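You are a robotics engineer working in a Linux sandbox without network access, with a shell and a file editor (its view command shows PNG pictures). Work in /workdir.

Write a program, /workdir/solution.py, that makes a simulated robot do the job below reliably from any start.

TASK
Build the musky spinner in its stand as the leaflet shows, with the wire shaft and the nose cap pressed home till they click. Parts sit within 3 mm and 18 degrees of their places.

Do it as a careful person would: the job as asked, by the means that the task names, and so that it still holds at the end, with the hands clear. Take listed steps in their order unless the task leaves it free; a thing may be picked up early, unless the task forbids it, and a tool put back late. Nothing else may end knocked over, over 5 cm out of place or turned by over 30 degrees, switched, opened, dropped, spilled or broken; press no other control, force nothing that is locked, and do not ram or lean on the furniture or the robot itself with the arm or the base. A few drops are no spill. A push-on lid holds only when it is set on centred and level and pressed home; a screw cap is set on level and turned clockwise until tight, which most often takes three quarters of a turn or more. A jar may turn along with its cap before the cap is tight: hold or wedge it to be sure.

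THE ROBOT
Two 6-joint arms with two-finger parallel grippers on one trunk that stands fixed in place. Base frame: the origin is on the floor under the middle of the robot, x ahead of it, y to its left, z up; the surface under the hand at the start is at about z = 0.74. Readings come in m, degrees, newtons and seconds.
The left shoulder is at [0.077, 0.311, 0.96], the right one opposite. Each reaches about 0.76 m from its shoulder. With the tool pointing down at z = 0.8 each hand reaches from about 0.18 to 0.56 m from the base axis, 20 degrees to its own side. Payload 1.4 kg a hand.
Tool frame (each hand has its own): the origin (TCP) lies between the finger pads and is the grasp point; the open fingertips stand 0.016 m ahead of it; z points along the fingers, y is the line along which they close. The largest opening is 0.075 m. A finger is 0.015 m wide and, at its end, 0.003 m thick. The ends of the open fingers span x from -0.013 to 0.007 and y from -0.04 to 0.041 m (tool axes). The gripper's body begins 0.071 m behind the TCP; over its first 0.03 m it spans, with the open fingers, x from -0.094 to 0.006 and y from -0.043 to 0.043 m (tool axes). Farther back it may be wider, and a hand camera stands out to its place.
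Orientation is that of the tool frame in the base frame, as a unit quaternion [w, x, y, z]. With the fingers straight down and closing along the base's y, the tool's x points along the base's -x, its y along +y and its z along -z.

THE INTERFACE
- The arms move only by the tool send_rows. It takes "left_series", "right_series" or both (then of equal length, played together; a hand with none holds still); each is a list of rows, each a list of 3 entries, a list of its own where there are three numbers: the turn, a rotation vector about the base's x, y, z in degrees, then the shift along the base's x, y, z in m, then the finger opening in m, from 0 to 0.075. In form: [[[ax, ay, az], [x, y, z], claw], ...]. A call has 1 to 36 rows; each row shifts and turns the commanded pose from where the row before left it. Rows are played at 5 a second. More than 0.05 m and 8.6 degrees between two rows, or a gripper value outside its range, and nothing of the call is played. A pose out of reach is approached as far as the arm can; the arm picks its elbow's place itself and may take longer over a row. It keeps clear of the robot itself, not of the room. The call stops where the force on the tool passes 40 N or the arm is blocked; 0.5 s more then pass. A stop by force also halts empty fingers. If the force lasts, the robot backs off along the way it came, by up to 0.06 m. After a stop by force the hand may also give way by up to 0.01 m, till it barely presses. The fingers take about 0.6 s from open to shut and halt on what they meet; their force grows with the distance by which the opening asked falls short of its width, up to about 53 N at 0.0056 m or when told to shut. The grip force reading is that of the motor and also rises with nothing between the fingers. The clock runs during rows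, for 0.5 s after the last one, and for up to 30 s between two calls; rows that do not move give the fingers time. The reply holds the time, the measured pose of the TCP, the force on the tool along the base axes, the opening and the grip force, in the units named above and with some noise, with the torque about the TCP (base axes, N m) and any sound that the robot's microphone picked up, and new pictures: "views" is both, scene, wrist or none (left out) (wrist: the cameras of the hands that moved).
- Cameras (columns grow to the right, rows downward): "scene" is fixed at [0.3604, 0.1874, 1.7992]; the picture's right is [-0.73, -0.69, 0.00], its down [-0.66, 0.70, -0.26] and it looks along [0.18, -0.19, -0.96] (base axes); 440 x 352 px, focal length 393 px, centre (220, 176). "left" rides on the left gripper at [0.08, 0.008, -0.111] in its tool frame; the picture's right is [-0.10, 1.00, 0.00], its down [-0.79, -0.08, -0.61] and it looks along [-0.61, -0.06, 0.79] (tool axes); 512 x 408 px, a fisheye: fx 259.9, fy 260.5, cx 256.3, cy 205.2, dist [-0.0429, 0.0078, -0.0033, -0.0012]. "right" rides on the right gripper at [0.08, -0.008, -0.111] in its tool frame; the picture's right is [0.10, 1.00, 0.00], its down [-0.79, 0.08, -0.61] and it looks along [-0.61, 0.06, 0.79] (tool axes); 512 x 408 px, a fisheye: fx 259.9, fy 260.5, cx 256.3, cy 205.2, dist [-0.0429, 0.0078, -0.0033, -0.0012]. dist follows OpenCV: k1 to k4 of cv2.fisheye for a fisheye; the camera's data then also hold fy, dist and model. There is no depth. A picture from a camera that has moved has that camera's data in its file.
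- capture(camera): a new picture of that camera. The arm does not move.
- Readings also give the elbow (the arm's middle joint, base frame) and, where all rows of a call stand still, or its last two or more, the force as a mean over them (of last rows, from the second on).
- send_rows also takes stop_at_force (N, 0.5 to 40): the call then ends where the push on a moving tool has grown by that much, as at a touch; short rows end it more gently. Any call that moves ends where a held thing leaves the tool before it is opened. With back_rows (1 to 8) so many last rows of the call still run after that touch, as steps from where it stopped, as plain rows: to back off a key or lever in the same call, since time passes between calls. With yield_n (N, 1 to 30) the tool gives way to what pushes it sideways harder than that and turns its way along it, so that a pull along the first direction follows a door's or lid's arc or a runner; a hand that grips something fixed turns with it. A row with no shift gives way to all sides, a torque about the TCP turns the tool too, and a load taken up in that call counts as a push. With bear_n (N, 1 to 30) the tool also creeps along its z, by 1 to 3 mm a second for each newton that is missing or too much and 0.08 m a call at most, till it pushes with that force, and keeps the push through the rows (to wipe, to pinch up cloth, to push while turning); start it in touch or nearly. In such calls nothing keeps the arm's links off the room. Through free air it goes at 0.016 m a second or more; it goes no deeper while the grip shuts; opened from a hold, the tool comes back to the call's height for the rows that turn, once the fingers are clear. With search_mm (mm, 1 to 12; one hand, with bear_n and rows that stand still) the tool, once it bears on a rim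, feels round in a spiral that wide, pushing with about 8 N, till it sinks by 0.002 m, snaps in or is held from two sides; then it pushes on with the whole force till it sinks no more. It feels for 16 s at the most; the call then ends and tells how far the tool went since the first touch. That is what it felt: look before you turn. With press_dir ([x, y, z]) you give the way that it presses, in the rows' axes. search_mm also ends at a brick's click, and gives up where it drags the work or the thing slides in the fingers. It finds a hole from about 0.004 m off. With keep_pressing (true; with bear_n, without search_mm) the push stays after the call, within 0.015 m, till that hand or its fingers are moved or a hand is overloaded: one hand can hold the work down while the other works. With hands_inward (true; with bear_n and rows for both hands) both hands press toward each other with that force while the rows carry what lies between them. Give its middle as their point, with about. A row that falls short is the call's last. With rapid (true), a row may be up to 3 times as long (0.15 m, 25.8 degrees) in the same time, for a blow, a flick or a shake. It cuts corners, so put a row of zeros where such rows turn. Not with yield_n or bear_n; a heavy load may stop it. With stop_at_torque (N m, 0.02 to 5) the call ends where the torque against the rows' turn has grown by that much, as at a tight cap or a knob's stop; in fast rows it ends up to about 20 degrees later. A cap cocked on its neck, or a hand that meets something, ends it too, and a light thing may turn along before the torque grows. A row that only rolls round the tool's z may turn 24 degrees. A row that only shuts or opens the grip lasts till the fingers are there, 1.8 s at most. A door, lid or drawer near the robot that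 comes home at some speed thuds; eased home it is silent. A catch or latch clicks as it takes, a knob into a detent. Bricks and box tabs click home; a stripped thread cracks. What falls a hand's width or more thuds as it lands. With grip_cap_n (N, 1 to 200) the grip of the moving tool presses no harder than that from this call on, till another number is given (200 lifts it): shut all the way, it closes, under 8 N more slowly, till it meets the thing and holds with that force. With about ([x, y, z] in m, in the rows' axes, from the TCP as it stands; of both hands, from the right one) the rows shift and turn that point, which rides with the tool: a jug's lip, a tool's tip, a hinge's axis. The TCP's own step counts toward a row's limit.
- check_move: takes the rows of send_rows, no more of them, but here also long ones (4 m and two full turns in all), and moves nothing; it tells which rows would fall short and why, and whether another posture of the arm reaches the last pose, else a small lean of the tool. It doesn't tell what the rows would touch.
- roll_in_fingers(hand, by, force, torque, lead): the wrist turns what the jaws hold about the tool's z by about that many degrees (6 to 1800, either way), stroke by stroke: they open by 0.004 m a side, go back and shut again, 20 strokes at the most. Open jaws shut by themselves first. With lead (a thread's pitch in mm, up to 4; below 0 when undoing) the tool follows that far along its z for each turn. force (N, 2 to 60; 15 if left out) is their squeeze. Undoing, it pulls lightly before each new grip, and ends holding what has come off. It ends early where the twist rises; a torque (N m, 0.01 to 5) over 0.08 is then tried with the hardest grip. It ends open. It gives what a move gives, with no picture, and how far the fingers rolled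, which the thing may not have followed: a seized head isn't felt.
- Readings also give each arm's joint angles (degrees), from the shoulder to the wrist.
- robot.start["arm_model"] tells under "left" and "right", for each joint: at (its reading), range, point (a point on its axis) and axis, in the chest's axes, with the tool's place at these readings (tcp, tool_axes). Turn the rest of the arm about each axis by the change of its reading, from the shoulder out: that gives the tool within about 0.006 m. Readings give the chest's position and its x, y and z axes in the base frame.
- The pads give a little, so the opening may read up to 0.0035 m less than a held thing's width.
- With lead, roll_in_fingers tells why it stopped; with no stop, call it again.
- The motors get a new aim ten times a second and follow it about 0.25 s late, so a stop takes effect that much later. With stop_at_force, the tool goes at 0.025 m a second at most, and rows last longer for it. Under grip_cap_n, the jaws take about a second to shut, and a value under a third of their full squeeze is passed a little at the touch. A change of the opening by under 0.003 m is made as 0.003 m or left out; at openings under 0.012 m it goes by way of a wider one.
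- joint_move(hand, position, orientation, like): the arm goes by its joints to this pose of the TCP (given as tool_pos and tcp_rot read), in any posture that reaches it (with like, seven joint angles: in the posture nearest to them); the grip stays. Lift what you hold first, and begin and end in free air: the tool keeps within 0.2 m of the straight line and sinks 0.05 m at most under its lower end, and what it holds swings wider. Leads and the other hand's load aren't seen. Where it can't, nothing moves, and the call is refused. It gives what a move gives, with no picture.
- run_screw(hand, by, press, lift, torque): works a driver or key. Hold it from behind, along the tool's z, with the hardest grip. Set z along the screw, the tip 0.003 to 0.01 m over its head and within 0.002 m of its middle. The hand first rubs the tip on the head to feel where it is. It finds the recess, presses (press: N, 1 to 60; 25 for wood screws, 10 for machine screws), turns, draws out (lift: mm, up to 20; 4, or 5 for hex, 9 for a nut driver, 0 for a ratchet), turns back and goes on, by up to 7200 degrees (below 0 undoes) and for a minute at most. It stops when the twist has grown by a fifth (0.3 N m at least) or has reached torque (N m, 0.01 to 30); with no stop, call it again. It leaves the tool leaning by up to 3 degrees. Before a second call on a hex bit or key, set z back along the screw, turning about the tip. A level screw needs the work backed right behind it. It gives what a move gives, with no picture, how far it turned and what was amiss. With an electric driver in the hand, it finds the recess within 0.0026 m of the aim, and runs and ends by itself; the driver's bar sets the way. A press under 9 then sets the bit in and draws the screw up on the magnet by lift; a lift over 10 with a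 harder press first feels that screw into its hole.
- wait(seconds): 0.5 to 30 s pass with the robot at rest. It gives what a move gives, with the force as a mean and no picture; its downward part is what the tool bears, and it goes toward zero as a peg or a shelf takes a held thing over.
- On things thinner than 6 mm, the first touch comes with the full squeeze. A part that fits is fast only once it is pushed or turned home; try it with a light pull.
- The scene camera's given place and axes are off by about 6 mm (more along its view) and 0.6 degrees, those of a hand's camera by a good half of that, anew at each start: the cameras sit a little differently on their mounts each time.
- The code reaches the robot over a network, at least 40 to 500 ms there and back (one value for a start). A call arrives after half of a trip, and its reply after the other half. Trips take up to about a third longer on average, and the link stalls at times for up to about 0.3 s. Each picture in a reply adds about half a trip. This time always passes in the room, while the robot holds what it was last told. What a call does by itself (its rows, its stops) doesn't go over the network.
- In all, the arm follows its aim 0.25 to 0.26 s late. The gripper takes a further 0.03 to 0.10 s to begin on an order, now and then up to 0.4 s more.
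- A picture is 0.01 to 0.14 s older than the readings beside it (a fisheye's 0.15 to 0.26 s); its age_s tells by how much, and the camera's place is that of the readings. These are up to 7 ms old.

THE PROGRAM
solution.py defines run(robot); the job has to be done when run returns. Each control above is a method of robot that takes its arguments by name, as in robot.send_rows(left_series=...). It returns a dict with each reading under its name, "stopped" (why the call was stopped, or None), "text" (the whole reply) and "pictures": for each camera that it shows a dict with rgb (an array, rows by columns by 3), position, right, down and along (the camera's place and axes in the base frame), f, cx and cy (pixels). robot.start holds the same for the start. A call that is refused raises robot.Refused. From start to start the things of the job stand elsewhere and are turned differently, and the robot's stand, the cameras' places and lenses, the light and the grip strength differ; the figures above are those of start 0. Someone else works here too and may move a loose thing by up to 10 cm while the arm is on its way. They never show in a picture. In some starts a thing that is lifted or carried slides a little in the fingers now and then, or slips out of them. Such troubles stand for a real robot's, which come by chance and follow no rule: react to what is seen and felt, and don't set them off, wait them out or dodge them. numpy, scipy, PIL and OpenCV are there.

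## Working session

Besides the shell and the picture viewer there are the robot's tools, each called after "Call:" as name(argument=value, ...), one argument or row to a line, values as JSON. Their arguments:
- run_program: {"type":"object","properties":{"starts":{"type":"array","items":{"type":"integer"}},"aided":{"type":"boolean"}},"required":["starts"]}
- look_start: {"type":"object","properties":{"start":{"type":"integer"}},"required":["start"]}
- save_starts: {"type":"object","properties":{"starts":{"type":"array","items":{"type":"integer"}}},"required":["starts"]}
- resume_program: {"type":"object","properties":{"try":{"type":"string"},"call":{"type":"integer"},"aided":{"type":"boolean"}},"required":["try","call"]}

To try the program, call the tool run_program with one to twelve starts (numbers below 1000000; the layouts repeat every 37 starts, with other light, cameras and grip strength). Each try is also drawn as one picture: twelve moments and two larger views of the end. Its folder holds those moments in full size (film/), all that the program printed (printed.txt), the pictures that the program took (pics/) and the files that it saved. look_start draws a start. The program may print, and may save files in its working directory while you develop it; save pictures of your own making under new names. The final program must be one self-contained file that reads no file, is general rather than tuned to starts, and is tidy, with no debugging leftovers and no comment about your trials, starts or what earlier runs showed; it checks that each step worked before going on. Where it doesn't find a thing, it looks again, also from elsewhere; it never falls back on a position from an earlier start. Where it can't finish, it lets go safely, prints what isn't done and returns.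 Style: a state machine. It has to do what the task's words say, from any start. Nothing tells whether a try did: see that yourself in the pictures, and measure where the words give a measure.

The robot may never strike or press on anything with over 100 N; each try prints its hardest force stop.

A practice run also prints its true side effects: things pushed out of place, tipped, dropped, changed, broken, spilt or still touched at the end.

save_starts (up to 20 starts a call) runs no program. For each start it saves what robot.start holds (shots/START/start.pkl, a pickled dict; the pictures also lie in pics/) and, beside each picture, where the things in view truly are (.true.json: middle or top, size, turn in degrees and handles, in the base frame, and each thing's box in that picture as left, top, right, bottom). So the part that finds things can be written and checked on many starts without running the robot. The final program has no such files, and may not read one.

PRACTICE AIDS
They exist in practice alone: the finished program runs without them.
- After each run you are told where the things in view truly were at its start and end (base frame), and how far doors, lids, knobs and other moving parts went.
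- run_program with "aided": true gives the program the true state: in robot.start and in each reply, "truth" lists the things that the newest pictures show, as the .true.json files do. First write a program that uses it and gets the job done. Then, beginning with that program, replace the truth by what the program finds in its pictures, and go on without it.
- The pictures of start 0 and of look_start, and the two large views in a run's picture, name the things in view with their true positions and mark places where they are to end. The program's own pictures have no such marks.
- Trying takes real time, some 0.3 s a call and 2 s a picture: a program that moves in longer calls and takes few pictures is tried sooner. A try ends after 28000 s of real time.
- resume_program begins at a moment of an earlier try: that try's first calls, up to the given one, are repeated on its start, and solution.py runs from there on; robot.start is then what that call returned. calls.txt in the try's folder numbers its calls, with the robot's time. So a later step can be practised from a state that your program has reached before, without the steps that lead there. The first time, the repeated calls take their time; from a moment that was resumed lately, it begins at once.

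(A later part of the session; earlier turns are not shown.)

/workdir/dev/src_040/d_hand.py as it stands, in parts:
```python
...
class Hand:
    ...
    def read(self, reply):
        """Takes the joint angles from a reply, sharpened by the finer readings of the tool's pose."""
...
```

```bash
cd /workdir && cat src/g_job.py
```

```text
# ---------------------------------------------------------------- the job

PROBES = np.array([0, 1.8, -1.8, 3.6, -3.6]) * MM
PATIENCE = 8


class Job:
    """The state machine. Each state does one step, checks it and returns the next state.

    survey, find, arrange, then for each part: choose, fetch, offer, align, thread, lower, (press,) release, check;
    then inspect, finish and report. A thing that stands badly goes from fetch to set_down. Any trouble leads to
    recover, which goes back to an earlier state; too many troubles with one part lead to give_up."""

    def __init__(self, robot):
        self.bench = Bench(robot)
        self.planner = Planner(self.bench)
        self.surveyed, self.built, self.setbacks, self.faults = False, [], [], []
        self.part = self.hand = self.grasp = self.target = None
        self.yaw, self.bias, self.probes, self.offers = 0.0, np.zeros(3), 0, 0

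    def run(self):
        state = self.survey
        while state:
            state = self.advance(state)

    def advance(self, state):
        try:
            return state()
        except Trouble as trouble:
            print(f'{state.__name__}: {trouble}')
            self.setbacks.append(trouble)
            if state in (self.give_up, self.finish):
                return self.finish if state == self.give_up else self.report
            return self.recover if len(self.setbacks) < PATIENCE else self.give_up

    @property
    def stand(self):
        return self.bench.things[STAND]

    # -- getting ready

    def survey(self):
        bench = self.bench
        bench.first_look()
        bench.find_board()
        bench.refine_arms((6, 4, 3, 2, 1.5))
        bench.refine_arms((3, 2, 1.5))
        bench.views += bench.scan(ON_BOARD)
        bench.refine_arms((3, 2, 1.5))
        self.surveyed = True
        return self.find

    def reorient(self):
        """Makes sure of the board's place before things are looked for again."""
        self.bench.follow_board()
        return self.find

    def find(self):
        for design in list(self.bench.missing):
            self.bench.locate(design)
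        self.bench.views = []
        return self.arrange

    def arrange(self):
        """Brings the stand to where both hands work well, and a spoon that could topple out of reach nearer."""
        bench, planner = self.bench, self.planner
        spoon = bench.things.get(LARGE_SPOON)
        place = planner.stand_place()
        if planner.awkwardness(self.stand.p) < max(0.08 if self.built else 0.03, planner.awkwardness(place) + 0.012):
            place = self.stand.p
        if spoon and spoon.T[2, 2] > 0.7 and min(hand.span(spoon.p) for hand in bench.hands) > 0.6:
            return self.make_way(LARGE_SPOON, place)
        if np.linalg.norm(place - self.stand.p) == 0:
            if not self.built:
                bench.measure(STAND)
            return self.choose
        for design, body in bench.things.items():
            gap = np.linalg.norm((skin_of(body.pieces, body.T) - place)[:, :2], axis=1).min()
            if design is not STAND and gap < 0.066:
                return self.make_way(design, place)
        bench.measure(STAND)
        self.part = STAND
        self.grasp, self.target = planner.shift(STAND, [place])
        return self.fetch

    def make_way(self, design, reserved):
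        """Plans to set a loose part at a place that is easy to reach and clear of a reserved one."""
        self.bench.measure(design)
        places = self.planner.free_places(design, self.bench.things[design].p, self.bench.hands, reserved)
        self.part = design
        self.grasp, self.target = self.planner.shift(design, places)
        return self.fetch

    # -- taking a part

    def choose(self):
        bench, planner = self.bench, self.planner
        if len(self.built) == len(LEAFLET):
            return self.inspect
        self.part = design = LEAFLET[len(self.built)]
        if not bench.seated(design):
            bench.measure(design)
        self.grasp, self.target = planner.building_grasp(design, bench.things[design].T), None
        neighbour, gap = planner.neighbour(design)
        if bench.seated(design) and gap < (0.008 if self.grasp else 0.07):
            return self.make_way(neighbour, design.seat)
        if self.grasp is None:
            places = planner.free_places(design, bench.things[design].p, bench.hands)
            self.grasp, self.target = planner.shift(design, places, build=True)
        return self.fetch

    def fetch(self):
        bench, design, grasp = self.bench, self.part, self.grasp
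        self.hand = hand = grasp.hand
        self.offers = 0
        self.planner.note_attempt(design, grasp)
        part = self.sight(bench.travel(hand, grasp.q, grasp.opening, picture=True))
        try:
            hand.settle(backed(part.T @ grasp.approach, 16 * MM), 2 * MM)
            stretched = hand.shortfall(hand.q) > 2 * MM
            reply = hand.glide(backed(part.T @ grasp.approach, 7 * MM), 0.003, picture=stretched, hold=5 * stretched)
            part = self.sight(reply) if stretched else part
            hand.settle(part.T @ grasp.approach, (1.5 if stretched else 1) * MM)
        except Trouble:
            hand.glide(backed(hand.T, STANDOFF), 0.004)
            raise
        hand.held = Body(part.pieces, grasp.closed(inverse(hand.T) @ part.T))
        del bench.things[design]
        hand.close()
        if not self.holding():
            raise Trouble(f'the {design.name} is not between the fingers')
        start = hand.T
        hand.bear(design.weight)
        hand.glide(shifted(start, 10 * MM * UP), 0.002)
        self.fit_held([hand.view(hand.glide(shifted(start, LIFT * UP), 0.004, picture=True))], [])
        return self.offer if self.target is None else self.set_down

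    def sight(self, reply):
        """Fits the part that is to be taken, and corrects the hand's pose by the kit round it."""
        bench, hand, design = self.bench, self.hand, self.part
        fits = []
        for aside in (0, 6 * MM):
            part = bench.loosened(design, bench.things[design].T, 0.7 * MM, 1.5 * DEG)
            view = bench.register(hand.view(reply), 1 * MM, 0.2 * DEG, (4, 3, 2, 1.5), [part], [design], aside)
            fits.append((view.matched + 2 * part.seen[0, 1], view, part))
        _, view, part = max(fits, key=first)
        if not bench.recognises(design, part, 0.44):
            bench.lose(design, part.p)
            raise Trouble(f'the {design.name} is not where it was')
        hand.drift = view.T @ inverse(hand.T @ hand.mount) @ hand.drift
        return part

    def holding(self):
        hand = self.hand
        return hand.claw == 0 and max(0.8 * MM, self.grasp.width - 5 * MM) < hand.opening < self.grasp.width + 5 * MM

    def fit_held(self, views, others):
        """Fits the held part, which may have slid between the pads or turned about them.

        The first view is the hand's own, which cannot judge depth. From the side, the fingers hide all of a bead,
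        and too much of the other small parts to judge their tilt."""
        hand, design, pieces = self.hand, self.part, self.hand.held.pieces
        views = views[:1] if design.tiny else views
        sight, across = unit((PAD - hand.mount[:3, 3]) * [1, 0, 1]), np.array([0.0, 1.0, 0.0])
        axes = hand.T[:3, :3] @ np.column_stack([sight, across, cross(sight, across)])
        others = [Body(b.pieces, b.T, weight=0) for b in others]
        turn = 0.1 * DEG if design.small else 1 * DEG if self.grasp.normal is None else 3 * DEG

        def fitted(T):
            body = Body(pieces, T, [0.7 * MM * (len(views) > 1), 0.3 * MM, 1 * MM, turn, 2 * turn, turn], axes)
            fit(views, [body] + others, (4, 2.5, 2, 1.5))
            return body

        part = fitted(hand.T @ hand.held.T)
        if min(match(part, k) for k in range(len(views))) < 0.6:
            slid = fitted(self.slid_pose(views, others, part.prior, axes))
            part = slid if match(slid) > match(part) + 0.12 else part
        if not self.bench.recognises(design, part, 0.35 if self.target is None and not design.tiny else 0.18):
            raise Trouble(f'the {design.name} does not show in the fingers')
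        hand.held.T = inverse(hand.T) @ part.T

    def slid_pose(self, views, others, T, axes):
        """Of the poses to which the held part can have slid from T, the one that the views support best."""
        pieces, pads, steps = self.hand.held.pieces, self.hand.pads, np.arange(-7, 8)
        deep, swing, along = (axes * [MM * (len(views) > 1), 3 * DEG * (not self.part.small), MM]).T

        def moved(shift, turn):
            return pose(pads + shift, rot(turn)) @ pose(-pads) @ T

        if self.part.bladed:
            shifts = np.array([a * deep + b * along for a in steps for b in steps])
            scores = np.array([sweep(views, [Body(pieces, moved(0, k * swing))], shifts, others) for k in steps])
            k, best = np.unravel_index(scores.argmax(), scores.shape)
            return moved(shifts[best], steps[k] * swing)
        for shift, turn in 2 * [move for move in ((along, 0 * UP), (0 * UP, swing), (deep, 0 * UP)) if np.any(move)]:
            poses = [moved(k * shift, k * turn) for k in steps]
            scores = [sum(support(v, Body(pieces, P), others) for v in views) for P in poses]
            T = poses[np.argmax(scores * (1 - 0.002 * steps ** 2))]
        return T

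    def set_down(self):
        bench, hand, design = self.bench, self.hand, self.part
        above = hand.solve(shifted(self.target, LIFT * UP))
        bench.travel(hand, above, speed=0.015, hold=2)
        hand.settle(shifted(self.target, 10 * MM * UP), 3 * MM)
        hand.glide(shifted(self.target, -1 * MM * UP), 0.002, free=False, hold=2)
        hand.bear(0.0)
        self.let_go(hand.T @ hand.held.T)
        hand.glide(backed(hand.T, STANDOFF), 0.004)
        return self.arrange

    def let_go(self, T):
        """Opens the fingers, and notes that what they held is at T."""
        hand = self.hand
        self.bench.things[self.part] = hand.held
        self.bench.place(self.part, T)
        hand.held, hand.burden = None, 0.0
        hand.grip(self.grasp.opening)

    # -- building it in

    def tool_for(self, height):
        """The tool's pose that puts the held part on the stand's axis with its foot at that height."""
        return self.stand.T @ pose(UP * height + self.bias, yawed(self.yaw)) @ inverse(self.hand.held.T)

    def offset(self):
        """How far the held part's leading end is aside from its way, the height of its foot, and its tilt."""
        T = inverse(self.stand.T) @ self.hand.T @ self.hand.held.T
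        lead = apply(T, -UP * TANG * (self.part is SHAFT)) - self.bias
        return math.hypot(*lead[:2]), T[2, 3], angle_between(T[:3, 2], UP)

    def offer(self):
        """One hand brings the part over the stand while the other goes to watch it from the side."""
        bench, hand, design = self.bench, self.hand, self.part
        watcher = bench.other(hand)
        self.bias, self.probes, self.offers, hand.clicked = np.zeros(3), 0, self.offers + 1, False
        turn = self.planner.turn_at_stand(design, hand, hand.held.T)
        if turn is None:
            raise Trouble(f'the {design.name} cannot be brought to the stand')
        self.yaw = turn[1]
        heights = hover_height(design), release_height(design, hand.held.T)
        above, below = (hand.solve(self.tool_for(height)) for height in heights)
        top, elevations = (STAND.height, (20, 30, 40)) if design is SHAFT else (TIP, (-8, 2, 12))
        T = hand.tool_at(above)
        post = self.planner.post(watcher, self.stand.p + UP * top, yaw_of(T[:3, 2] + T[:3, 0]),
                                 np.roll(elevations, 1 - self.offers),
                                 [hand.cloud(q) for q in np.linspace(above, below, 4)])
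        if post is None:
            raise Trouble('there is no place to watch from')
        bench.travel(watcher, post, WIDE)
        bench.travel(hand, above, speed=0.025, hold=2)
        if np.abs(watcher.q - post).max() > 8 * DEG:
            bench.travel(watcher, post, hold=2)
        return self.align

    def observe(self, reaches, reply=None):
        """Fits the stand and the held part to both cameras' pictures, and corrects both hands' poses by that."""
        hand, watcher = self.hand, self.bench.other(self.hand)
        mine, theirs = hand.view(reply), watcher.view()
        fingers, mine.own, as_read = Body(gripper(hand.opening), hand.T), [], theirs.T
        others = [fingers, Body(hand.held.pieces, hand.T @ hand.held.T, weight=0)]

        def fitted(shift):
            stand = Body(self.stand.pieces, shifted(self.stand.T, shift), [2 * MM, 2 * MM, MM, 0.3 * DEG, 0.3 * DEG, 0])
            theirs.T = as_read
            fit([mine, theirs.loosen([1.2 * MM] * 3 + [0.2 * DEG] * 3)], others + [stand], reaches)
            return min(match(stand, 0), match(stand, 1)), stand, theirs.T

        quality, stand, T = fitted(np.zeros(3))
        if quality < 0.6:
            offsets, theirs.T = grid(8 * MM, 0.5 * MM), as_read
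            score = sweep([mine, theirs], [Body(self.stand.pieces, self.stand.T)], offsets, others)
            quality, stand, T = max((quality + 0.05, stand, T), fitted(offsets[score.argmax()]), key=first)
        if quality < 0.35:
            raise Trouble('the stand does not show where it should')
        theirs.T, correction = T, self.stand.T @ inverse(stand.T)
        watcher.drift = correction @ T @ inverse(as_read) @ watcher.drift
        self.fit_held([mine, theirs.loosen([0] * 6)], [fingers, stand])
        hand.drift = correction @ hand.drift

    def align(self):
        """Comes down in stages, correcting at each."""
        hand, entry = self.hand, entry_height(self.part)
        self.observe((7, 5, 3, 2, 1.5))
        for stage, gap in enumerate((12, 7, 4, 4, 4, 4, 4, 4)):
            self.observe((4, 2.5, 2, 1.5), hand.glide(self.tool_for(entry + gap * MM), 0.003, picture=True))
            aside, _, tilt = self.offset()
            if stage and aside < (0.7 + 0.1 * stage) * MM and tilt < (2 + 0.3 * stage) * DEG:
                return self.thread
        raise Trouble(f'the {self.part.name} does not line up')

    def thread(self):
        """Sets the part on; where it stays up, it is tried a little nearer and farther."""
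        hand, entry = self.hand, entry_height(self.part)
        depth = unit((hand.T[:3, :3] @ (PAD - hand.mount[:3, 3])) * [1, 1, 0])
        hand.glide(self.tool_for(entry - 6 * MM), 0.0015, free=False, hold=2)
        if self.offset()[1] > entry - 3 * MM:
            hand.stir(1.8 * MM)
        if self.offset()[1] < entry - 2.5 * MM and self.is_on(depth):
            return self.lower
        hand.glide(self.tool_for(entry + 12 * MM), 0.002, hold=2)
        self.probes += 1
        if self.probes == len(PROBES):
            raise Trouble(f'the {self.part.name} does not go on')
        self.bias = PROBES[self.probes] * depth
        return self.align

    def is_on(self, depth):
        """Whether the part has gone on and not past: a small one is tugged both ways, the others are seen there."""
        hand, entry = self.hand, entry_height(self.part)
        hand.glide(self.tool_for(entry - 9 * MM), 0.0015, free=False, hold=2)
        aside, height, _ = self.offset()
        if height > entry - 5 * MM:
            return False
        if self.part.small:
            ends = [hand.sway(np.outer(steps, depth) * MM) for steps in ((3, 6), (-4, -8, -12), (3, 6))]
            return (ends[0] - ends[1]) @ depth < (6 if aside < 2.2 * MM else 4.6) * MM
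        self.observe((6, 4, 2.5, 2, 1.5))
        return self.offset()[0] < 3 * MM

    def lower(self):
        """Carries the part down. A loose part is held lightly, so that it can follow the wire."""
        hand, design = self.hand, self.part
        height, end = self.offset()[1], release_height(design, hand.held.T)
        if design in PRESSED:
            hand.glide(self.tool_for(max(end, height - 5 * MM)), 0.002, free=False, hold=1)
            return self.press
        try:
            for stage in np.linspace(height, end, math.ceil(max(height - end, 1e-4) / 0.025) + 1)[1:]:
                hand.glide(self.tool_for(stage), 0.003, hold=1, grip_cap_n=10)
                if self.offset()[1] > stage + 8 * MM:
                    break
        except Trouble as trouble:
            print(f'The {design.name} is let go early: {trouble}')
        return self.release

    def press(self):
        """Pushes straight down, in strokes that grow till the click is heard."""
        hand = self.hand
        for force in (8, 12, 16, 20, 24, 28, 28, 32):
            if force > 20:
                self.observe((4, 2.5, 2, 1.5))
                self.grip_higher()
            if not hand.clicked:
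                hand.stroke(self.tool_for(self.offset()[1]), force)
            if hand.clicked:
                return self.release
        raise Trouble(f'the {self.part.name} has not clicked')

    def grip_higher(self):
        """Takes the shaft anew where the fingertips are so low on it that they would come to rest on the stand."""
        hand = self.hand
        part = hand.T @ hand.held.T
        rise = SHAFT.height - (hand.pads[2] - part[2, 3])
        if self.part is SHAFT and rise > 1.5 * MM and self.offset()[1] < STAND.height + 8 * MM:
            hand.grip(SHAFT.width + 5 * MM)
            hand.glide(shifted(hand.T, rise * UP), hold=2)
            hand.held.T = self.grasp.closed(inverse(hand.T) @ part)
            hand.close()

    def release(self):
        hand = self.hand
        self.let_go(self.stand.T @ pose(UP * seat_height(self.part), yawed(self.yaw)))
        away = -unit((hand.T[:3, 2] + hand.T[:3, 0]) * [1, 1, 0]) + 0.3 * UP
        hand.glide(shifted(hand.T, 0.04 * away), 0.005, hold=2)
        return self.check

    def fit_on_stand(self, views, parts):
        """Fits parts, given with their poses, to views of the stand; tells how each differs, or None if unseen."""
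        bodies = [Body(d.pieces, T, [1 * MM, 1 * MM, 2.5 * MM, 1 * DEG, 1 * DEG, 6 * DEG * d.bladed]) for d, T in parts]
        stand = Body(self.stand.pieces if len(parts) == 1 else STAND.pieces, self.stand.T,
                     [1 * MM, 1 * MM, 0.5 * MM, 0.2 * DEG, 0.2 * DEG, 0])
        fit([view.loosen([0.7 * MM] * 3 + [0.15 * DEG] * 3) for view in views], bodies + [stand], (5, 3, 2, 1.5))
        return [difference(inverse(stand.T) @ b.T, inverse(stand.prior) @ b.prior) if match(b) > 0.5 else None
                for b in bodies]

    def check(self):
        """Sees that the part sits in its place, and from then on counts it as a piece of the stand."""
        bench, design = self.bench, self.part
        T = bench.things[design].T
        off, = self.fit_on_stand([hand.view() for hand in bench.hands], [(design, T)])
        if off is None:
            views = bench.look_at(middle_of(design, T), elevations=(15, 25, 5), without=[design, STAND])
            off, = self.fit_on_stand(views, [(design, T)])
        if off is None:
            bench.lose(design, T[:3, 3])
            raise Trouble(f'the {design.name} is not on the stand')
        if design in PRESSED and not self.hand.clicked:
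            bench.place(design, shifted(T, off[:3]))
            raise Trouble(f'the {design.name} is not pressed home')
        local = inverse(self.stand.T) @ bench.things.pop(design).T @ pose(R=yawed(off[5]))
        self.stand.pieces = self.stand.pieces + [piece.placed(local) for piece in design.pieces]
        if design is LARGE_SPOON:
            self.planner.spoon_yaw = yaw_of(local[:3, 0])
        self.built.append((design, local))
        self.setbacks = []
        return self.choose

    # -- ending

    def inspect(self):
        """Looks at the whole spinner once more; the shaft is hidden by now, and the blades may hide a bead."""
        parts = [(design, self.stand.T @ local) for design, local in self.built]
        views = self.bench.look_at(self.stand.p + 0.17 * UP, distances=(0.24, 0.28, 0.33), elevations=(15, 25, 5),
                                   dip=12, without=[STAND])
        self.faults = [design for (design, _), off in zip(parts, self.fit_on_stand(views, parts))
                       if design is not SHAFT and (not design.tiny if off is None else abs(off[2]) > 3 * MM)]
        return self.finish

    def finish(self):
        for hand in 2 * self.bench.hands if self.surveyed else []:
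            self.bench.park(hand)
        return self.report

    def report(self):
        undone = LEAFLET[len(self.built):]
        if undone:
            print('Not done; still to be built in:', ', '.join(design.name for design in undone))
        elif self.faults:
            print('Built, but not seen in place at the end:', ', '.join(design.name for design in self.faults))
        else:
            print('The spinner is built.')

    # -- when something goes wrong

    def over_stand(self):
        return self.part is not STAND and np.linalg.norm((self.hand.pads - self.stand.p)[:2]) < 0.02

    def recover(self):
        """Gets the working hand clear, and picks the step to go on from."""
        bench, hand = self.bench, self.hand
        if not self.surveyed:
            return self.survey
        if hand is None or hand.held is None:
            return self.reorient if len(self.setbacks) % 2 == 0 else self.find
        hand.play_rows([], hold=2)
        if not self.holding():
            if self.over_stand():
                return self.release
            self.let_go(hand.T @ hand.held.T)
            hand.relax()
            bench.lose(self.part, hand.pads)
            if hand.pads[2] < 0.07:
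                hand.glide(backed(hand.T, STANDOFF), 0.004)
            return self.find
        if self.over_stand():
            rise = hover_height(self.part) + 0.01 - self.offset()[1]
            hand.glide(shifted(hand.T, UP * max(rise, 1 * MM)), 0.003)
        if self.target is not None:
            return self.set_down
        if self.offers and (self.offers < 3 or self.part is SHAFT) and STAND not in bench.missing:
            bench.measure(STAND)
            return self.offer
        self.target = self.planner.drop_off(self.part, self.grasp, hand.held.T)
        return self.set_down

    def give_up(self):
        """Leaves what is in the hand on the wire if it is there, else on the board."""
        hand = self.hand
        if hand and hand.held:
            if self.over_stand() and self.offset()[1] < entry_height(self.part) - 4 * MM:
                self.release()
            else:
                if self.part is not STAND:
                    self.target = self.planner.drop_off(self.part, self.grasp, hand.held.T)
                self.set_down()
        return self.finish


def run(robot):
    Job(robot).run()
```

```bash
cd /workdir && ./build.sh dev/hook.py dev/tug.py && python3 -c "import ast;ast.parse(open('solution.py').read());print('ok')" && cat dev/hook.py && cat src/d_hand.py
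```

```text
ok


# ======================= development hooks (not part of the final program)
import pickle, time, os, sys, traceback, glob, io
np.set_printoptions(precision=2, suppress=True, linewidth=170)
U6 = np.array([1e3, 1e3, 1e3, 57.3, 57.3, 57.3])
_LOG = open('log.txt', 'w') if os.path.basename(os.getcwd())[:3].isdigit() else sys.stdout
def LOG(*a): print(*a, file=_LOG, flush=True)
class Recorder:
    def __init__(s, robot, n=0):
        s._r = robot; s.start = robot.start; s.Refused = robot.Refused; s.n = n; s.t = robot.start['time']
        s.f = open('rec.pkl', 'wb'); s._put('start', {}, robot.start)
    def _put(s, name, kw, r):
        r2 = dict(r); r2['n'] = s.n; r2['pictures'] = {c: {**p, 'rgb': cv2.imencode('.png', p['rgb'])[1]} for c, p in (r.get('pictures') or {}).items()}
        pickle.dump((name, kw, r2), s.f); s.f.flush(); s.t = r.get('time', s.t); s.last = r
    def __getattr__(s, name):
        f = getattr(s._r, name)
        def call(**kw):
            r = f(**kw); s.n += 1; s._put(name, kw, r)
            for l in r.get('text', '').split('\n'):
                if not l.startswith(('time', 'left_', 'right_', 'chest', 'taken', 'stops so far')) and 'joints allow' not in l and l.strip() and 'picture' not in l: LOG('   [%d] TEXT' % s.n, l.replace('hand out of reach, approached as far as the arm can', 'SHORT')[:170])
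            return r
        return call
_G = globals()
_NAMED = {id(v): k for k, v in list(_G.items()) if isinstance(v, (Design, type)) and getattr(v, '__module__', None) == Design.__module__ or k in ('PEGS',)}
for _d in [STAND] + LEAFLET: _NAMED[id(_d.pieces)] = 'P:' + _NAMED[id(_d)]
class _Pick(pickle.Pickler):
    def persistent_id(s, o):
        if isinstance(o, Recorder) or type(o).__name__ == 'Replay': return 'robot'
        return _NAMED.get(id(o))
def save_job(job, state, path):
    views, job.bench.views = job.bench.views, []
    with open(path, 'wb') as f: _Pick(f).dump((job, state))
    job.bench.views = views
def load_job(path, robot):
    class U(pickle.Unpickler):
        def persistent_load(s, k): return robot if k == 'robot' else _G[k[2:]].pieces if k.startswith('P:') else _G[k]
    return U(open(path, 'rb')).load()
def draw(view,bodies,centre=None,half=50,s=4,gain=1.6,reach=1.5):
    c=view.centre if centre is None else (view.project(centre) if len(centre)==3 else np.array(centre))
    hx,hy=(half,half) if np.isscalar(half) else half
    x0,y0=int(c[0]-hx),int(c[1]-hy)
    M=np.array([[s,0,-(x0-.5)*s-.5],[0,s,-(y0-.5)*s-.5]],float)
    im=cv2.warpAffine((np.clip(view.image*gain/255,0,1)**.8*255).astype(np.uint8),M,(int(2*hx*s),int(2*hy*s)),flags=cv2.INTER_CUBIC)
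    if bodies is not None:
      for o in outlines(view,bodies):
        off,cl=find_edges(view,o,reach)
        for u,d,k in zip(o.uv[o.usable],off,cl):
            p=(M@np.r_[u,1]*16).astype(int);cv2.circle(im,tuple(map(int,p)),14 if s>2 else 9,(0,255,0) if k>.4 and abs(d)<.7 else (255,0,0) if k>.4 else (0,120,255),-1,cv2.LINE_AA,4)
    return np.ascontiguousarray(im[::-1,::-1])
_fit = fit; LAST = []; REC = [None]; STATE = ['']
def fit(views, bodies, *a):
    _fit(views, bodies, *a); LAST[:] = [views, bodies]
def snap(tag, centre, half=50, s=3):
    try:
        views, bodies = LAST; os.makedirs('fits', exist_ok=True)
        if views: cv2.imwrite('fits/%03d_%s.png' % (REC[0].n, tag), np.hstack([draw(v, bodies, centre, half, s) for v in views])[..., ::-1])
    except Exception as e: LOG('snap failed', repr(e))
def wrap_method(cls, name, after):
    if not hasattr(cls, name): return
    f = getattr(cls, name)
    def g(self, *a, **k):
        try: return f(self, *a, **k)
        finally:
            try: after(self, *a, **k)
            except Exception as e: LOG('hook', name, 'failed', repr(e))
    g.__name__ = name; setattr(cls, name, g)
def loose(): return [b for b in LAST[1] if len(b.x)]
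def ms(b): return '/'.join('%.2f(%d)' % (match(b, i), b.seen[i, 0]) for i in range(len(b.seen)))
def _observe(j, *a):
    if OBS[0] is None or len(OBS[0]) < 2: return LOG('   [%d] obs: no stand' % REC[0].n)
    part, col = RECOG[0], OBS[1][1]; T = inverse(j.stand.T) @ j.hand.T @ j.hand.held.T; v = OBS[0]
    LOG('   [%d] obs foot' % REC[0].n, T[:3, 3] * 1e3, 'tilt %.1f' % (j.offset()[2] / DEG), 'part', ms(part), (difference(part.T, part.prior) * U6)[:3], 'col', ms(col), (apply(col.T, UP * T[2, 3]) - apply(col.prior, UP * T[2, 3])) * 1e3,
        'w %.0f %.0fdeg' % (np.linalg.norm(v[1].p - part.p) * 1e3, angle_between(v[1].p - part.p, v[0].p - part.p) / DEG) if a[0][0] > 5 else '')
    LAST[:] = [v, [OBS[1][0], col, part]]; snap('observe', j.hand.pads - UP * (.015 if not j.part.bladed else .02), (42, 50))
wrap_method(Job, 'observe', _observe)
OBS = [None, None]
_fh = Job.fit_held
def fit_held(j, views, others):
    OBS[:] = views, others; before = j.hand.held.T.copy()
    try: _fh(j, views, others)
    finally:
        b = RECOG[0]; d = difference(j.hand.held.T, before) * U6
        if len(views) == 1:
            LOG('   [%d] held' % REC[0].n, ms(b), d, 'opening %.1f' % (j.hand.opening * 1e3)); LAST[:] = [views, [b]]; snap('held', j.hand.pads, 60)
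        elif np.abs(d[:3]).max() > 1.5 or np.abs(d[3:]).max() > 3: LOG('   SLID', d)
Job.fit_held = fit_held
ONSTAND = [None, None]
_fos = Job.fit_on_stand
def fit_on_stand(j, views, parts):
    r = _fos(j, views, parts); ONSTAND[:] = LAST[1][:-1], r; return r
Job.fit_on_stand = fit_on_stand
def _check(j):
    b, off = ONSTAND[0][0], ONSTAND[1][0]; LOG('   [%d] check' % REC[0].n, ms(b), None if off is None else off * U6, 'yaw %.0f' % (yaw_of(b.T[:3, 0]) / DEG)); snap('check', b.p, 60)
wrap_method(Job, 'check', _check)
def _inspect(j):
    for (d, _), b, o in zip(j.built, *ONSTAND): LOG('   inspect', d.name, ms(b), None if o is None else o * U6)
    snap('inspect', j.stand.p + UP * .17, (60, 140), 2)
wrap_method(Job, 'inspect', _inspect)
RECOG = [None]
_recog = Bench.recognises
def recognises(b, d, body, share): RECOG[0] = body; return _recog(b, d, body, share)
Bench.recognises = recognises
def _measure(b, design, *a): x = RECOG[0]; LAST[1] = [x]; LOG('   [%d] measure' % REC[0].n, design.name, ms(x), x.p * 1e3, 'tilt %.0f' % (angle_between(x.T[:3, 2], UP) / DEG), difference(x.T, x.prior) * U6); snap('measure', middle_of(design, x.T), 55)
wrap_method(Bench, 'measure', _measure)
_search = Bench.search
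def search(b, design, views, *a):
    q, x = _search(b, design, views, *a)
    LOG('   [%d] search' % REC[0].n, design.name, '%.2f' % q, len(views), *((middle_of(design, x.T) * 1e3, 'tilt %.0f' % (angle_between(x.T[:3, 2], UP) / DEG)) if x else ()))
    if x: LAST[:] = [b.best_views(views, x.p, 3), [x]]; snap('search_' + design.name.split()[0], middle_of(design, x.T), 40)
    return q, x
Bench.search = search
def _register(b, view, *a, **k):
    if STATE[0] in ('fetch',) and loose():
        x = loose()[0]; LOG('   [%d] register' % REC[0].n, int(view.matched), (difference(view.T, view.tool @ view.hand.mount) * U6)[:3], 'part', ms(x), (difference(x.T, x.prior) * U6)[:3]); snap('pick', x.p, 70)
wrap_method(Bench, 'register', _register)
def _glide(h, T, *a, **k):
    if VERBOSE: LOG('      [%d] glide miss' % REC[0].n, (apply(h.T, PAD) - apply(T, PAD)) * 1e3, np.degrees(difference(h.T, T)[3:]), 'F', h.force)
wrap_method(Hand, 'glide', _glide)
wrap_method(Job, 'is_on', lambda j, d: LOG('   [%d] is_on' % REC[0].n, 'offset', np.array(j.offset()[:2]) * 1e3, 'tug %.1f' % ((SWAYS[-3] - SWAYS[-2]) @ d * 1e3 if j.part.small and len(SWAYS) > 2 else 0)))
SWAYS = []
wrap_method(Hand, 'sway', lambda h, s: SWAYS.append(h.pads))
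wrap_method(Hand, 'stir', lambda h, r: LOG('   [%d] STIR' % REC[0].n, r, apply(h.T, PAD) * 1e3))
def _rows(h, *a, **k):
    if STATE[0] == 'press': LOG('      [%d] press' % REC[0].n, apply(h.T, PAD) * 1e3, 'F', h.force, 'lag', np.degrees(h.aim - h.q), 'op %.1f' % (h.opening * 1e3))
wrap_method(Hand, 'play_rows', _rows)
_advance = Job.advance
def advance(job, state):
    R = REC[0]; STATE[0] = state.__name__; g = getattr(job, 'grasp', None)
    LOG('[%d] t=%.0f cpu=%.0f %s %s' % (R.n, R.t, time.process_time(), state.__name__, job.part.name if job.part else ''),
        '%s lean %.0f cost %.1f q %s' % (g.hand.name + (' SHIFT' if job.target is not None else ''), angle_between(g.held[:3, 2], -UP) / DEG, g.cost, np.degrees(g.q).round()) if state.__name__ == 'fetch' else '')
    OBS[0] = None
    if isinstance(R, Recorder): os.makedirs('states', exist_ok=True); save_job(job, state.__name__, 'states/%03d_%s.pkl' % (R.n, state.__name__))
    if STOP and STOP(job, state): return None
    n = len(job.setbacks); nxt = _advance(job, state)
    if len(job.setbacks) > n: LOG('   [%d] TROUBLE' % R.n, job.setbacks[-1])
    return nxt
Job.advance = advance
RESUME = None; STOP = None; VERBOSE = False
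def run(robot):
    R = REC[0] = Recorder(robot)
    try:
        if RESUME:
            path = sorted(glob.glob('/workdir/runs/%s*/states/%03d_%s*.pkl' % RESUME))[0]; R.n = RESUME[1]
            job, name = load_job(path, R); state = getattr(job, name)
            while state: state = job.advance(state)
        else: Job(R).run()
    except Exception as e: LOG(''.join(l for l in traceback.format_exception(e) if ', in g\n' not in l)[-900:]); print(repr(e))
def _old(h, d):
    if 'frame' not in d: d['frame'] = pose(-d['origin'])
    h.__dict__.update(d)
Hand.__setstate__ = _old
def _oldb(b, d):
    d.setdefault('doubts', collections.Counter()); b.__dict__.update(d)
Bench.__setstate__ = _oldb


# ---------------------------------------------------------------- one arm

class Trouble(Exception):
    """A step did not work out; the state machine decides what to try next."""


class NoWay(Trouble):
    """An arm has no clear way to where it should go, or has fallen short of it."""


class Hand:
    """An arm with its gripper and camera. Poses are true ones, in the frame of the board."""
    # Errors between readings and truth: joint zeros, place of the shoulder, tool, sag, gear play.
    USUAL = np.concatenate([np.zeros(10), [-0.7 * DEG], np.zeros(7), np.radians([.04, .05, .25, -.11, -.03, -.035])])
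    SPREAD = np.concatenate([np.radians([4, 1, 1, 3, 3, 3]), [.04, .04, .003], np.radians([.5, .5, .01]),
                             [.0007] * 3, np.radians([.15] * 3), np.radians([.02, .03, .15, .03, .02, .02])])
    PLAY = 0.125 * DEG
    FRICTION = np.radians([.1, .24, .14, .14, .06, .05])
    STIFFNESS = np.array([80.0, 80.0, 80.0, 10.0, 10.0, 10.0])

    def __init__(self, robot, name):
        self.robot, self.name = robot, name
        self.side = 1 if name == 'left' else -1
        self.chain = Chain(self.side)
        self.frame = pose()
        self.errors, self.drift = self.USUAL.copy(), pose()
        self.q, self.play = None, np.zeros(6)
        self.load, self.way = np.zeros(6), np.zeros(6)
        self.read(robot.start)
        self.aim, self.claw = self.q.copy(), WIDE
        self.mount = inverse(self.chain.forward(self.q)) @ self.camera_as_read(robot.start['pictures'][name])
        self.held, self.burden, self.clicked, self.trail = None, 0.0, False, []

    @staticmethod
    def camera_as_read(picture):
        U, _, V = np.linalg.svd(np.array([picture['right'], picture['down'], picture['along']], float).T)
        return pose(picture['position'], U @ V)

    def read(self, reply):
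        """Takes the joint angles from a reply, sharpened by the finer readings of the tool's pose."""
        w, x, y, z = reply[self.name + '_tcp_rot']
        tool = pose(reply[self.name + '_tool_pos'], Rotation.from_quat([x, y, z, w]).as_matrix())
        q = np.radians(np.delete(reply[self.name + '_joint angles'], 2))
        T, J = self.chain.jacobian(q)
        weight = np.repeat([5.0, 0.7], 3)
        q = q + np.linalg.lstsq(np.vstack([J * weight[:, None], np.eye(6)]),
                                np.append(difference(tool, T) * weight, np.zeros(6)), rcond=None)[0]
        self.pass_through(q)
        self.opening = reply[self.name + '_opening']
        self.force = np.array(reply[self.name + '_wrist_force'])

    def pass_through(self, q):
        if self.q is not None:
            self.play = np.clip(self.play + (q - self.q) / self.PLAY, -1, 1)
        self.q = q

    # -- from readings to truth and back

    def bent(self, q, play, errors):
        """The true joint angles at these readings."""
        T, points, axes = self.chain.links(q)
        masses = np.array([1.5, 1.0, 0.45, 0.4, 0.6])
        centres = np.vstack([(points[1:5] + points[2:]) / 2, apply(T, [-0.04, 0, -0.09])])
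        outward = cross(axes[1], UP)
        torque = [9.81 * masses[j - 1:] @ ((centres[j - 1:] - points[j]) @ outward) for j in (1, 2, 3)]
        true = q + errors[:6]
        true[1:4] += errors[18:21] * torque
        true[[0, 4, 5]] += errors[21:] * play[[0, 4, 5]]
        return true

    def base(self, errors):
        shoulder = self.chain.points[0]
        return self.drift @ self.frame @ nudged(pose(shoulder), errors[6:12]) @ pose(-shoulder)

    def tool_at(self, q, play=None, errors=None):
        errors = self.errors if errors is None else errors
        true = self.bent(q, self.play if play is None else play, errors)
        return self.base(errors) @ self.chain.forward(true) @ nudged(pose(), errors[12:18])

    @property
    def T(self):
        return self.tool_at(self.q)

    @property
    def pads(self):
        return apply(self.T, PAD)

    @property
    def shoulder(self):
        return apply(self.base(self.errors), self.chain.points[0])

    def bearing(self, point):
        return yaw_of(point - self.shoulder)

    def span(self, points):
        """The level distance of points from the shoulder."""
        return np.linalg.norm((points - self.shoulder)[..., :2], axis=-1)

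    @staticmethod
    def shortfall(q):
        """How much nearer the shoulder the tool may truly be than the readings tell; it grows with the stretch."""
        return 0.35 * MM / math.sin(max(q[2] - 14 * DEG, 18 * DEG) / 2) ** 2

    def solve(self, T, near=None, slack=0.0):
        """The readings at which the tool is truly at T, or None."""
        goal = inverse(self.base(self.errors)) @ T @ inverse(nudged(pose(), self.errors[12:18]))
        true = self.chain.solve(goal, None if near is None else near + self.errors[:6], slack)
        if true is None:
            return None
        q = true - self.errors[:6]
        q = q + true - self.bent(q, self.play, self.errors)
        room = 3 * DEG + slack
        return q if ((q > Chain.LOW - room) & (q < Chain.HIGH + room)).all() else None

    def calibrate(self, misses, rounds=3):
        """Fits the errors so that misses(errors), in standard deviations, become small."""
        for _ in range(rounds):
            r = misses(self.errors)
            J = np.array([misses(self.errors + 1e-3 * d) - r for d in np.diag(self.SPREAD)]).T / 1e-3
            x, dx = (self.errors - self.USUAL) / self.SPREAD, np.zeros(len(self.SPREAD))
            for k in range(5):
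                w = 1 / (1 + ((r + J @ dx) / 2.5) ** 2) if k else np.ones(len(r))
< truncated lines 281-326 >
... hold = opening, 6
        rows += [[[0, 0, 0], [0, 0, 0], float(self.claw)]] * hold
        friction = self.friction(self.q)
        lag = self.lead(self.q) - self.way * friction
        for aim in aims[:-2]:
            self.pass_through(np.clip(self.q, aim - lag - friction, aim - lag + friction))
        for k in range(0, len(rows), 36):
            views = 'wrist' if picture and k + 36 >= len(rows) else 'none'
            try:
                reply = self.robot.send_rows(**{self.name + '_series': rows[k:k + 36]}, views=views, **options)
            except self.robot.Refused as refusal:
                reply = dict(self.robot.wait(seconds=0.5), stopped=str(refusal))
            self.clicked |= re.search('heard:.*(snap|click)', reply['text']) is not None
            if reply['stopped'] or 'out of reach' in reply['text']:
                self.read(self.robot.wait(seconds=0.5))
                self.aim, self.load = self.q, -self.give(self.burden * UP, self.q)
                if not reply['stopped'] and not len(aims):
                    return reply
                raise Trouble(reply['stopped']) if reply['stopped'] else NoWay(f'the {self.name} arm falls short')
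        self.read(reply)
        self.aim = aims[-1] if len(aims) else self.aim
        return reply

    def drive(self, path, free=True, **options):
        """Makes the joints follow a path. free: the tool touches nothing, so where they end tells their load."""
        start, aims = self.q, []
        for last, q in zip([start] + path, path):
            self.way = np.clip(self.way + (q - last) / (0.25 * DEG), -1, 1)
            aims.append(q + self.lead(q))
        reply = self.play_rows(aims, **options)
        if free:
            trust = 0.9 if np.abs(self.q - start).max() > 5 * DEG else 0.55
            self.load = self.load + trust * (self.aim - self.q - self.lead(self.q))
            if np.abs(self.load).max() > 3 * DEG and not self.burden:
                self.aim, self.load = self.q + self.way * self.friction(self.q), np.zeros(6)
        return reply

    def bear(self, weight):
        """Takes up a weight that rests in the fingers, or gives it back to its support, without moving it."""
        change, self.burden = self.give((weight - self.burden) * UP, self.q), weight
        if change.any():
            self.play_rows([self.aim + change * share for share in np.linspace(0.1, 1, 10)], hold=2)

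    def eased(self, corners, speed):
        """A path through joint angles on straight lines of the joints, easing in and out of each."""
        path, last = [], self.q
        for q in corners:
            mid = self.chain.forward((last + q) / 2)
            span = np.abs(difference(self.chain.forward(q), mid)) + np.abs(difference(mid, self.chain.forward(last)))
            n = math.ceil(max(np.linalg.norm(span[:3]) / speed, np.linalg.norm(span[3:]) / (5 * DEG),
                              np.abs(q - last).max() / (6 * DEG), 0.5) + 1)
            s = np.arange(1, n + 1) / n
            path += [last + (q - last) * t for t in s - 0.25 * np.sin(2 * math.pi * s) / (2 * math.pi)]
            last = q
        return path

    def follow(self, corners, speed=0.03, **options):
        path = self.eased(corners, speed)
        self.trail = (self.trail + [self.q] + corners[:-1])[-6:]
        return self.drive(path, **options)

    def allowed(self, corners):
        """Whether the robot's own care for its arms lets this one go that way."""
        path = self.eased(corners, 0.035)
        return self.first_short([q + self.lead(q) for q in path[::-1 - (len(path) - 1) // 36][::-1]]) is None

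    def line(self, T, step):
        """Joint angles along the straight way of the tool to T."""
        start = self.T
        d = difference(T, start)
        n = math.ceil(max(np.linalg.norm(d[:3]) / step, np.linalg.norm(d[3:]) / (3 * DEG), 1e-3))
        path = [self.q]
        for k in range(1, n + 1):
            path.append(self.solve(nudged(start, d * k / n), path[-1], slack=3 * DEG))
            if path[-1] is None:
                raise Trouble(f'the {self.name} arm cannot reach')
        return path[1:]

    def glide(self, T, step=0.006, **options):
        return self.drive(self.line(T, step), **options)

    def settle(self, T, within=1 * MM):
        """Goes to T, and corrects till the pads are that near to their place; it does not force its way."""
        miss = np.inf
        for _ in range(3):
            self.glide(T, 0.003)
            last, miss = miss, np.linalg.norm(self.pads - apply(T, PAD))
            if miss < within:
                break
            if miss > max(4 * MM, 0.8 * last):
                self.relax()
                raise Trouble(f'something is in the way of the {self.name} hand')

    def relax(self):
        """Takes the joints' aims back to where the joints are."""
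        self.load, self.way = np.zeros(6), np.zeros(6)
        self.play_rows([self.q + self.lead(self.q)], hold=2)

    def sway(self, shifts):
        """Leads the aim through shifts from where it is, and tells where the pads are then."""
        rest, J = self.aim, self.chain.jacobian(self.aim)[1]
        self.play_rows([rest + np.linalg.solve(J, np.append(d, [0, 0, 0])) for d in shifts], hold=2)
        return self.pads

    def stir(self, radius):
        """Leads the aim twice round a level circle, and back to its middle."""
        self.sway([yawed(k * 50 * DEG) @ [radius, 0, 0] for k in range(15)] + [np.zeros(3)])

    def strength(self, q):
        """How hard the pads can push down from these joint angles before the aims come too near the robot."""
        push, hull = self.give(-UP, q), self.hull(self.opening)
        for force in range(32, 8, -2):
            aim = q + force * push
            if (np.clip(aim, Chain.LOW, Chain.HIGH) == aim).all() and gap_to(
                    ROBOT, apply(self.chain.forward(aim), hull)) > 4 * MM:
                return force
        return 8

    def stroke(self, T, force):
        """From resting at T, pushes straight down with a force, as far as there is room, and eases off again."""
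        q = self.line(T, 1.0)[-1]
        rest, push = q + self.lead(q), self.give(-UP, q)
        aims = [rest + f * push for f in range(0, force + 1, 4)]
        short = self.first_short(aims + [aims[-1] + push])
        aims = aims if short is None else aims[:max(1, short - 1)]
        self.play_rows(aims + aims[::-1], hold=1)

    def grip(self, opening, force=200, **options):
        self.claw = float(np.clip(opening, 0, WIDE))
        return self.play_rows([], hold=3, grip_cap_n=force, **options)

    def close(self):
        """Shuts the fingers gently, and then with all their force."""
        self.grip(0, 20)
        self.grip(0)

    # -- seeing

    def view(self, reply=None):
        """The hand camera's picture from a reply, or a new one, at the pose that the readings give."""
        if reply is None or self.name not in reply['pictures']:
            reply = self.robot.capture(camera=self.name)
        view = View(reply['pictures'][self.name], self.T @ self.mount)
        view.hand, view.q, view.play, view.tool = self, self.q, self.play, self.T
        view.own = [Body(gripper(self.opening), self.T, weight=0)]
        return view

    def find_mount(self):
        """Places the camera on the gripper by the outlines of the open fingers."""
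        picture, fits = self.robot.capture(camera=self.name)['pictures'][self.name], []
        for nearer in np.arange(-12, 13, 3) * MM:
            view = View(picture, backed(self.mount, -nearer), [3 * MM] * 3 + [0.25 * DEG] * 3)
            fingers = Body(gripper(self.opening), pose())
            slide(view, view, [fingers], np.zeros(3), 18)
            fit([view], [fingers], (6, 4, 3))
            view.prior, view.x = self.mount, np.linalg.solve(view.basis, difference(view.T, self.mount))
            fit([view], [fingers], (3, 2, 1.5))
            fits.append((match(fingers), view.T))
        quality, mount = max(fits, key=first)
        if quality > 0.8:
            self.mount = mount
        return quality > 0.8

    # -- room

    def bones(self, q):
        """The joints of the arm from the shoulder to the gripper, and the tool's pose."""
        T, points, _ = self.chain.links(q + self.errors[:6])
        base = self.base(self.errors)
        return apply(base, points[1:]), base @ T

    def camera_box(self):
        return apply(self.mount, [0, 0, -0.01])

    def hull(self, opening):
        """Points on the gripper and its camera, in the tool's frame."""
        finger = np.vstack([p.skin for p in FINGER_PIECES]) + [0, opening / 2, 0]
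        ball = self.camera_box() + 0.018 * unit([d for d in itertools.product((-1, 0, 1), repeat=3) if any(d)])
        return np.vstack([finger, finger * [1, -1, 1], ball] + [p.skin for p in HAND_PIECES])

    def cloud(self, q=None, opening=None):
        """Points on the whole arm, for the other one to keep clear of."""
        joints, T = self.bones(self.q if q is None else q)
        spine = np.vstack([np.linspace(a, b, 7) for a, b in zip(joints, joints[1:])])
        flesh = spine[:, None] + LIMB * np.vstack([np.eye(3), -np.eye(3)])
        return np.vstack([flesh.reshape(-1, 3), apply(T, self.hull(self.opening if opening is None else opening))])

    def balls(self, q, hull):
        """Centres and radii of balls that cover the arm where the robot itself takes it to be."""
        T, joints, _ = self.chain.links(q)
        spine = np.vstack([np.linspace(a, b, 7) for a, b in zip(joints[1:], joints[2:])])
        return np.vstack([spine, apply(T, hull[::5])]), np.repeat([0.062, 0.0], [len(spine), len(hull[::5])])


class Room:
    """Distances between one arm and a cloud of points, the ground and what stands round the board."""
    LEVERS = np.array([.55, .55, .45, .27, .2, .14])

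    def __init__(self, hand, points, opening, cargo=None, floor=-1.0, other=None):
        self.hand, self.points, self.opening, self.cargo, self.floor = hand, points, opening, cargo, floor
        self.hull, self.to_robot = hand.hull(opening), inverse(hand.base(hand.errors))
        self.rival = other and other.balls(other.q, other.hull(other.opening))

    def of_tool(self, T, ease=0.0):
        """ease: so much is added to the distances of the fingertips, which are placed more exactly."""
        local = apply(inverse(T), self.points)
        local = local[(np.abs(local - [0, 0, -0.06]) < [0.14, 0.11, 0.125]).all(1)]
        gaps = [0.05]
        if len(local):
            folded = np.column_stack([local[:, 0], np.abs(local[:, 1]) - self.opening / 2, local[:, 2]])
            gaps += [piece.distance(folded).min() + ease * share for piece, share in zip(FINGER_PIECES, (1, 0.75, 0))]
            gaps += [piece.distance(local).min() for piece in HAND_PIECES]
            gaps.append(np.linalg.norm(local - self.hand.camera_box(), axis=1).min() - 0.018)
        X = apply(T, self.hull) + UP * ease * (self.hull[:, 2:] > -0.012)
        if self.cargo is not None:
            load = apply(T, self.cargo)
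            near = self.points[((self.points > load.min(0) - 0.03) & (self.points < load.max(0) + 0.03)).all(1)]
            if len(near):
                gaps.append(cKDTree(load).query(near)[0].min() - 2 * MM)
            X = np.vstack([X, load])
        gaps.append((X[:, 2] - np.maximum(ground(X), self.floor)).min())
        return min(gaps + [gap_to(KEEP_OUT, X), gap_to(ROBOT, apply(self.to_robot, X))])

    def of_arm(self, q, ease=0.0):
        joints, T = self.hand.bones(q)
        as_read = apply(self.hand.chain.forward(q), self.hull)
        gap = min(self.of_tool(T, ease), joints[:, 2].min() - 0.05, gap_to(ROBOT, as_read))
        if self.rival:
            centres, radii = self.hand.balls(q, self.hull)
            gap = min(gap, (cdist(centres, self.rival[0]) - radii[:, None] - self.rival[1]).min())
        high = self.points[self.points[:, 2] > joints[:, 2].min() - 0.1]
        if len(high):
            for a, b in zip(joints, joints[1:]):
                t = np.clip((high - a) @ (b - a) / ((b - a) @ (b - a)), 0, 1)
                gap = min(gap, np.linalg.norm(high - a - t[:, None] * (b - a), axis=1).min() - LIMB)
        return gap

    def passable(self, a, b, margins, most):
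        """Whether the straight line of the joints from a to b keeps clear; the margins hold at its ends."""
        length = np.abs(b - a) @ self.LEVERS
        s = 0.0
        while s < length:
            needed = min(most, margins[0] + 4 * most * s, margins[1] + 4 * most * (length - s))
            gap = self.of_arm(a + (b - a) * s / length)
            if gap < needed:
                return False
            s += max(gap, 0.012)
        return True

    def route(self, goal, thorough=False):
        """Corners of a clear way of the joints to the goal, with as wide a berth as can be had; or None."""
        hand = self.hand
        nodes = [hand.q, goal] + hand.trail * thorough
        for q, (up, back) in itertools.product(nodes[:2], ((.04, 0), (.1, 0), (0, .06), (.06, .1), (.16, .12))):
            T = hand.tool_at(q)
            nodes.append(hand.solve(shifted(T, up * UP - back * unit((T[:3, 3] - hand.shoulder) * [1, 1, 0])), q))
        nodes += [hand.solve(backed(hand.tool_at(q), 0.07), q) for q in nodes[:2]]
        for swing, posture in itertools.product((-15, 10, 35), ((-5, 105, 45), (15, 70, 20), (-25, 110, 40))):
            nodes.append(np.radians([swing, *posture, 90, 0]))
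        way = self.shortest(nodes, 0.022) or self.shortest(nodes, 0.01)
        if way is None and thorough:
            scatter = np.random.default_rng(0).normal(size=(40, 6)) * np.linspace(0.01, 0.06, 40)[:, None]
            nodes += [np.clip(q + d / self.LEVERS, Chain.LOW, Chain.HIGH) for q in nodes[:2] for d in scatter]
            way = self.shortest(nodes, 0.008)
        return way

    def shortest(self, nodes, most):
        """The shortest way from the first node to the second that keeps that far from things where it can."""
        nodes = [q for q in nodes if q is not None]
        margins = [self.of_arm(q) - 2 * MM for q in nodes]

        def length(a, b):
            return np.linalg.norm((nodes[a] - nodes[b]) * self.LEVERS)

        queue, done = [(0.0, 0.0, [0])], set()
        while queue:
            _, cost, way = heapq.heappop(queue)
            here = way[-1]
            if here in done or (len(way) > 1 and not self.passable(
                    nodes[way[-2]], nodes[here], (margins[way[-2]], margins[here]), most)):
                continue
            if here == 1:
                return [nodes[k] for k in way[1:]]
            done.add(here)
            for k in range(1, len(nodes)):
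                if k not in done and (k == 1 or margins[k] > most / 2):
                    further = cost + length(here, k) + 0.03
                    heapq.heappush(queue, (further + length(k, 1), further, way + [k]))
        return None
```

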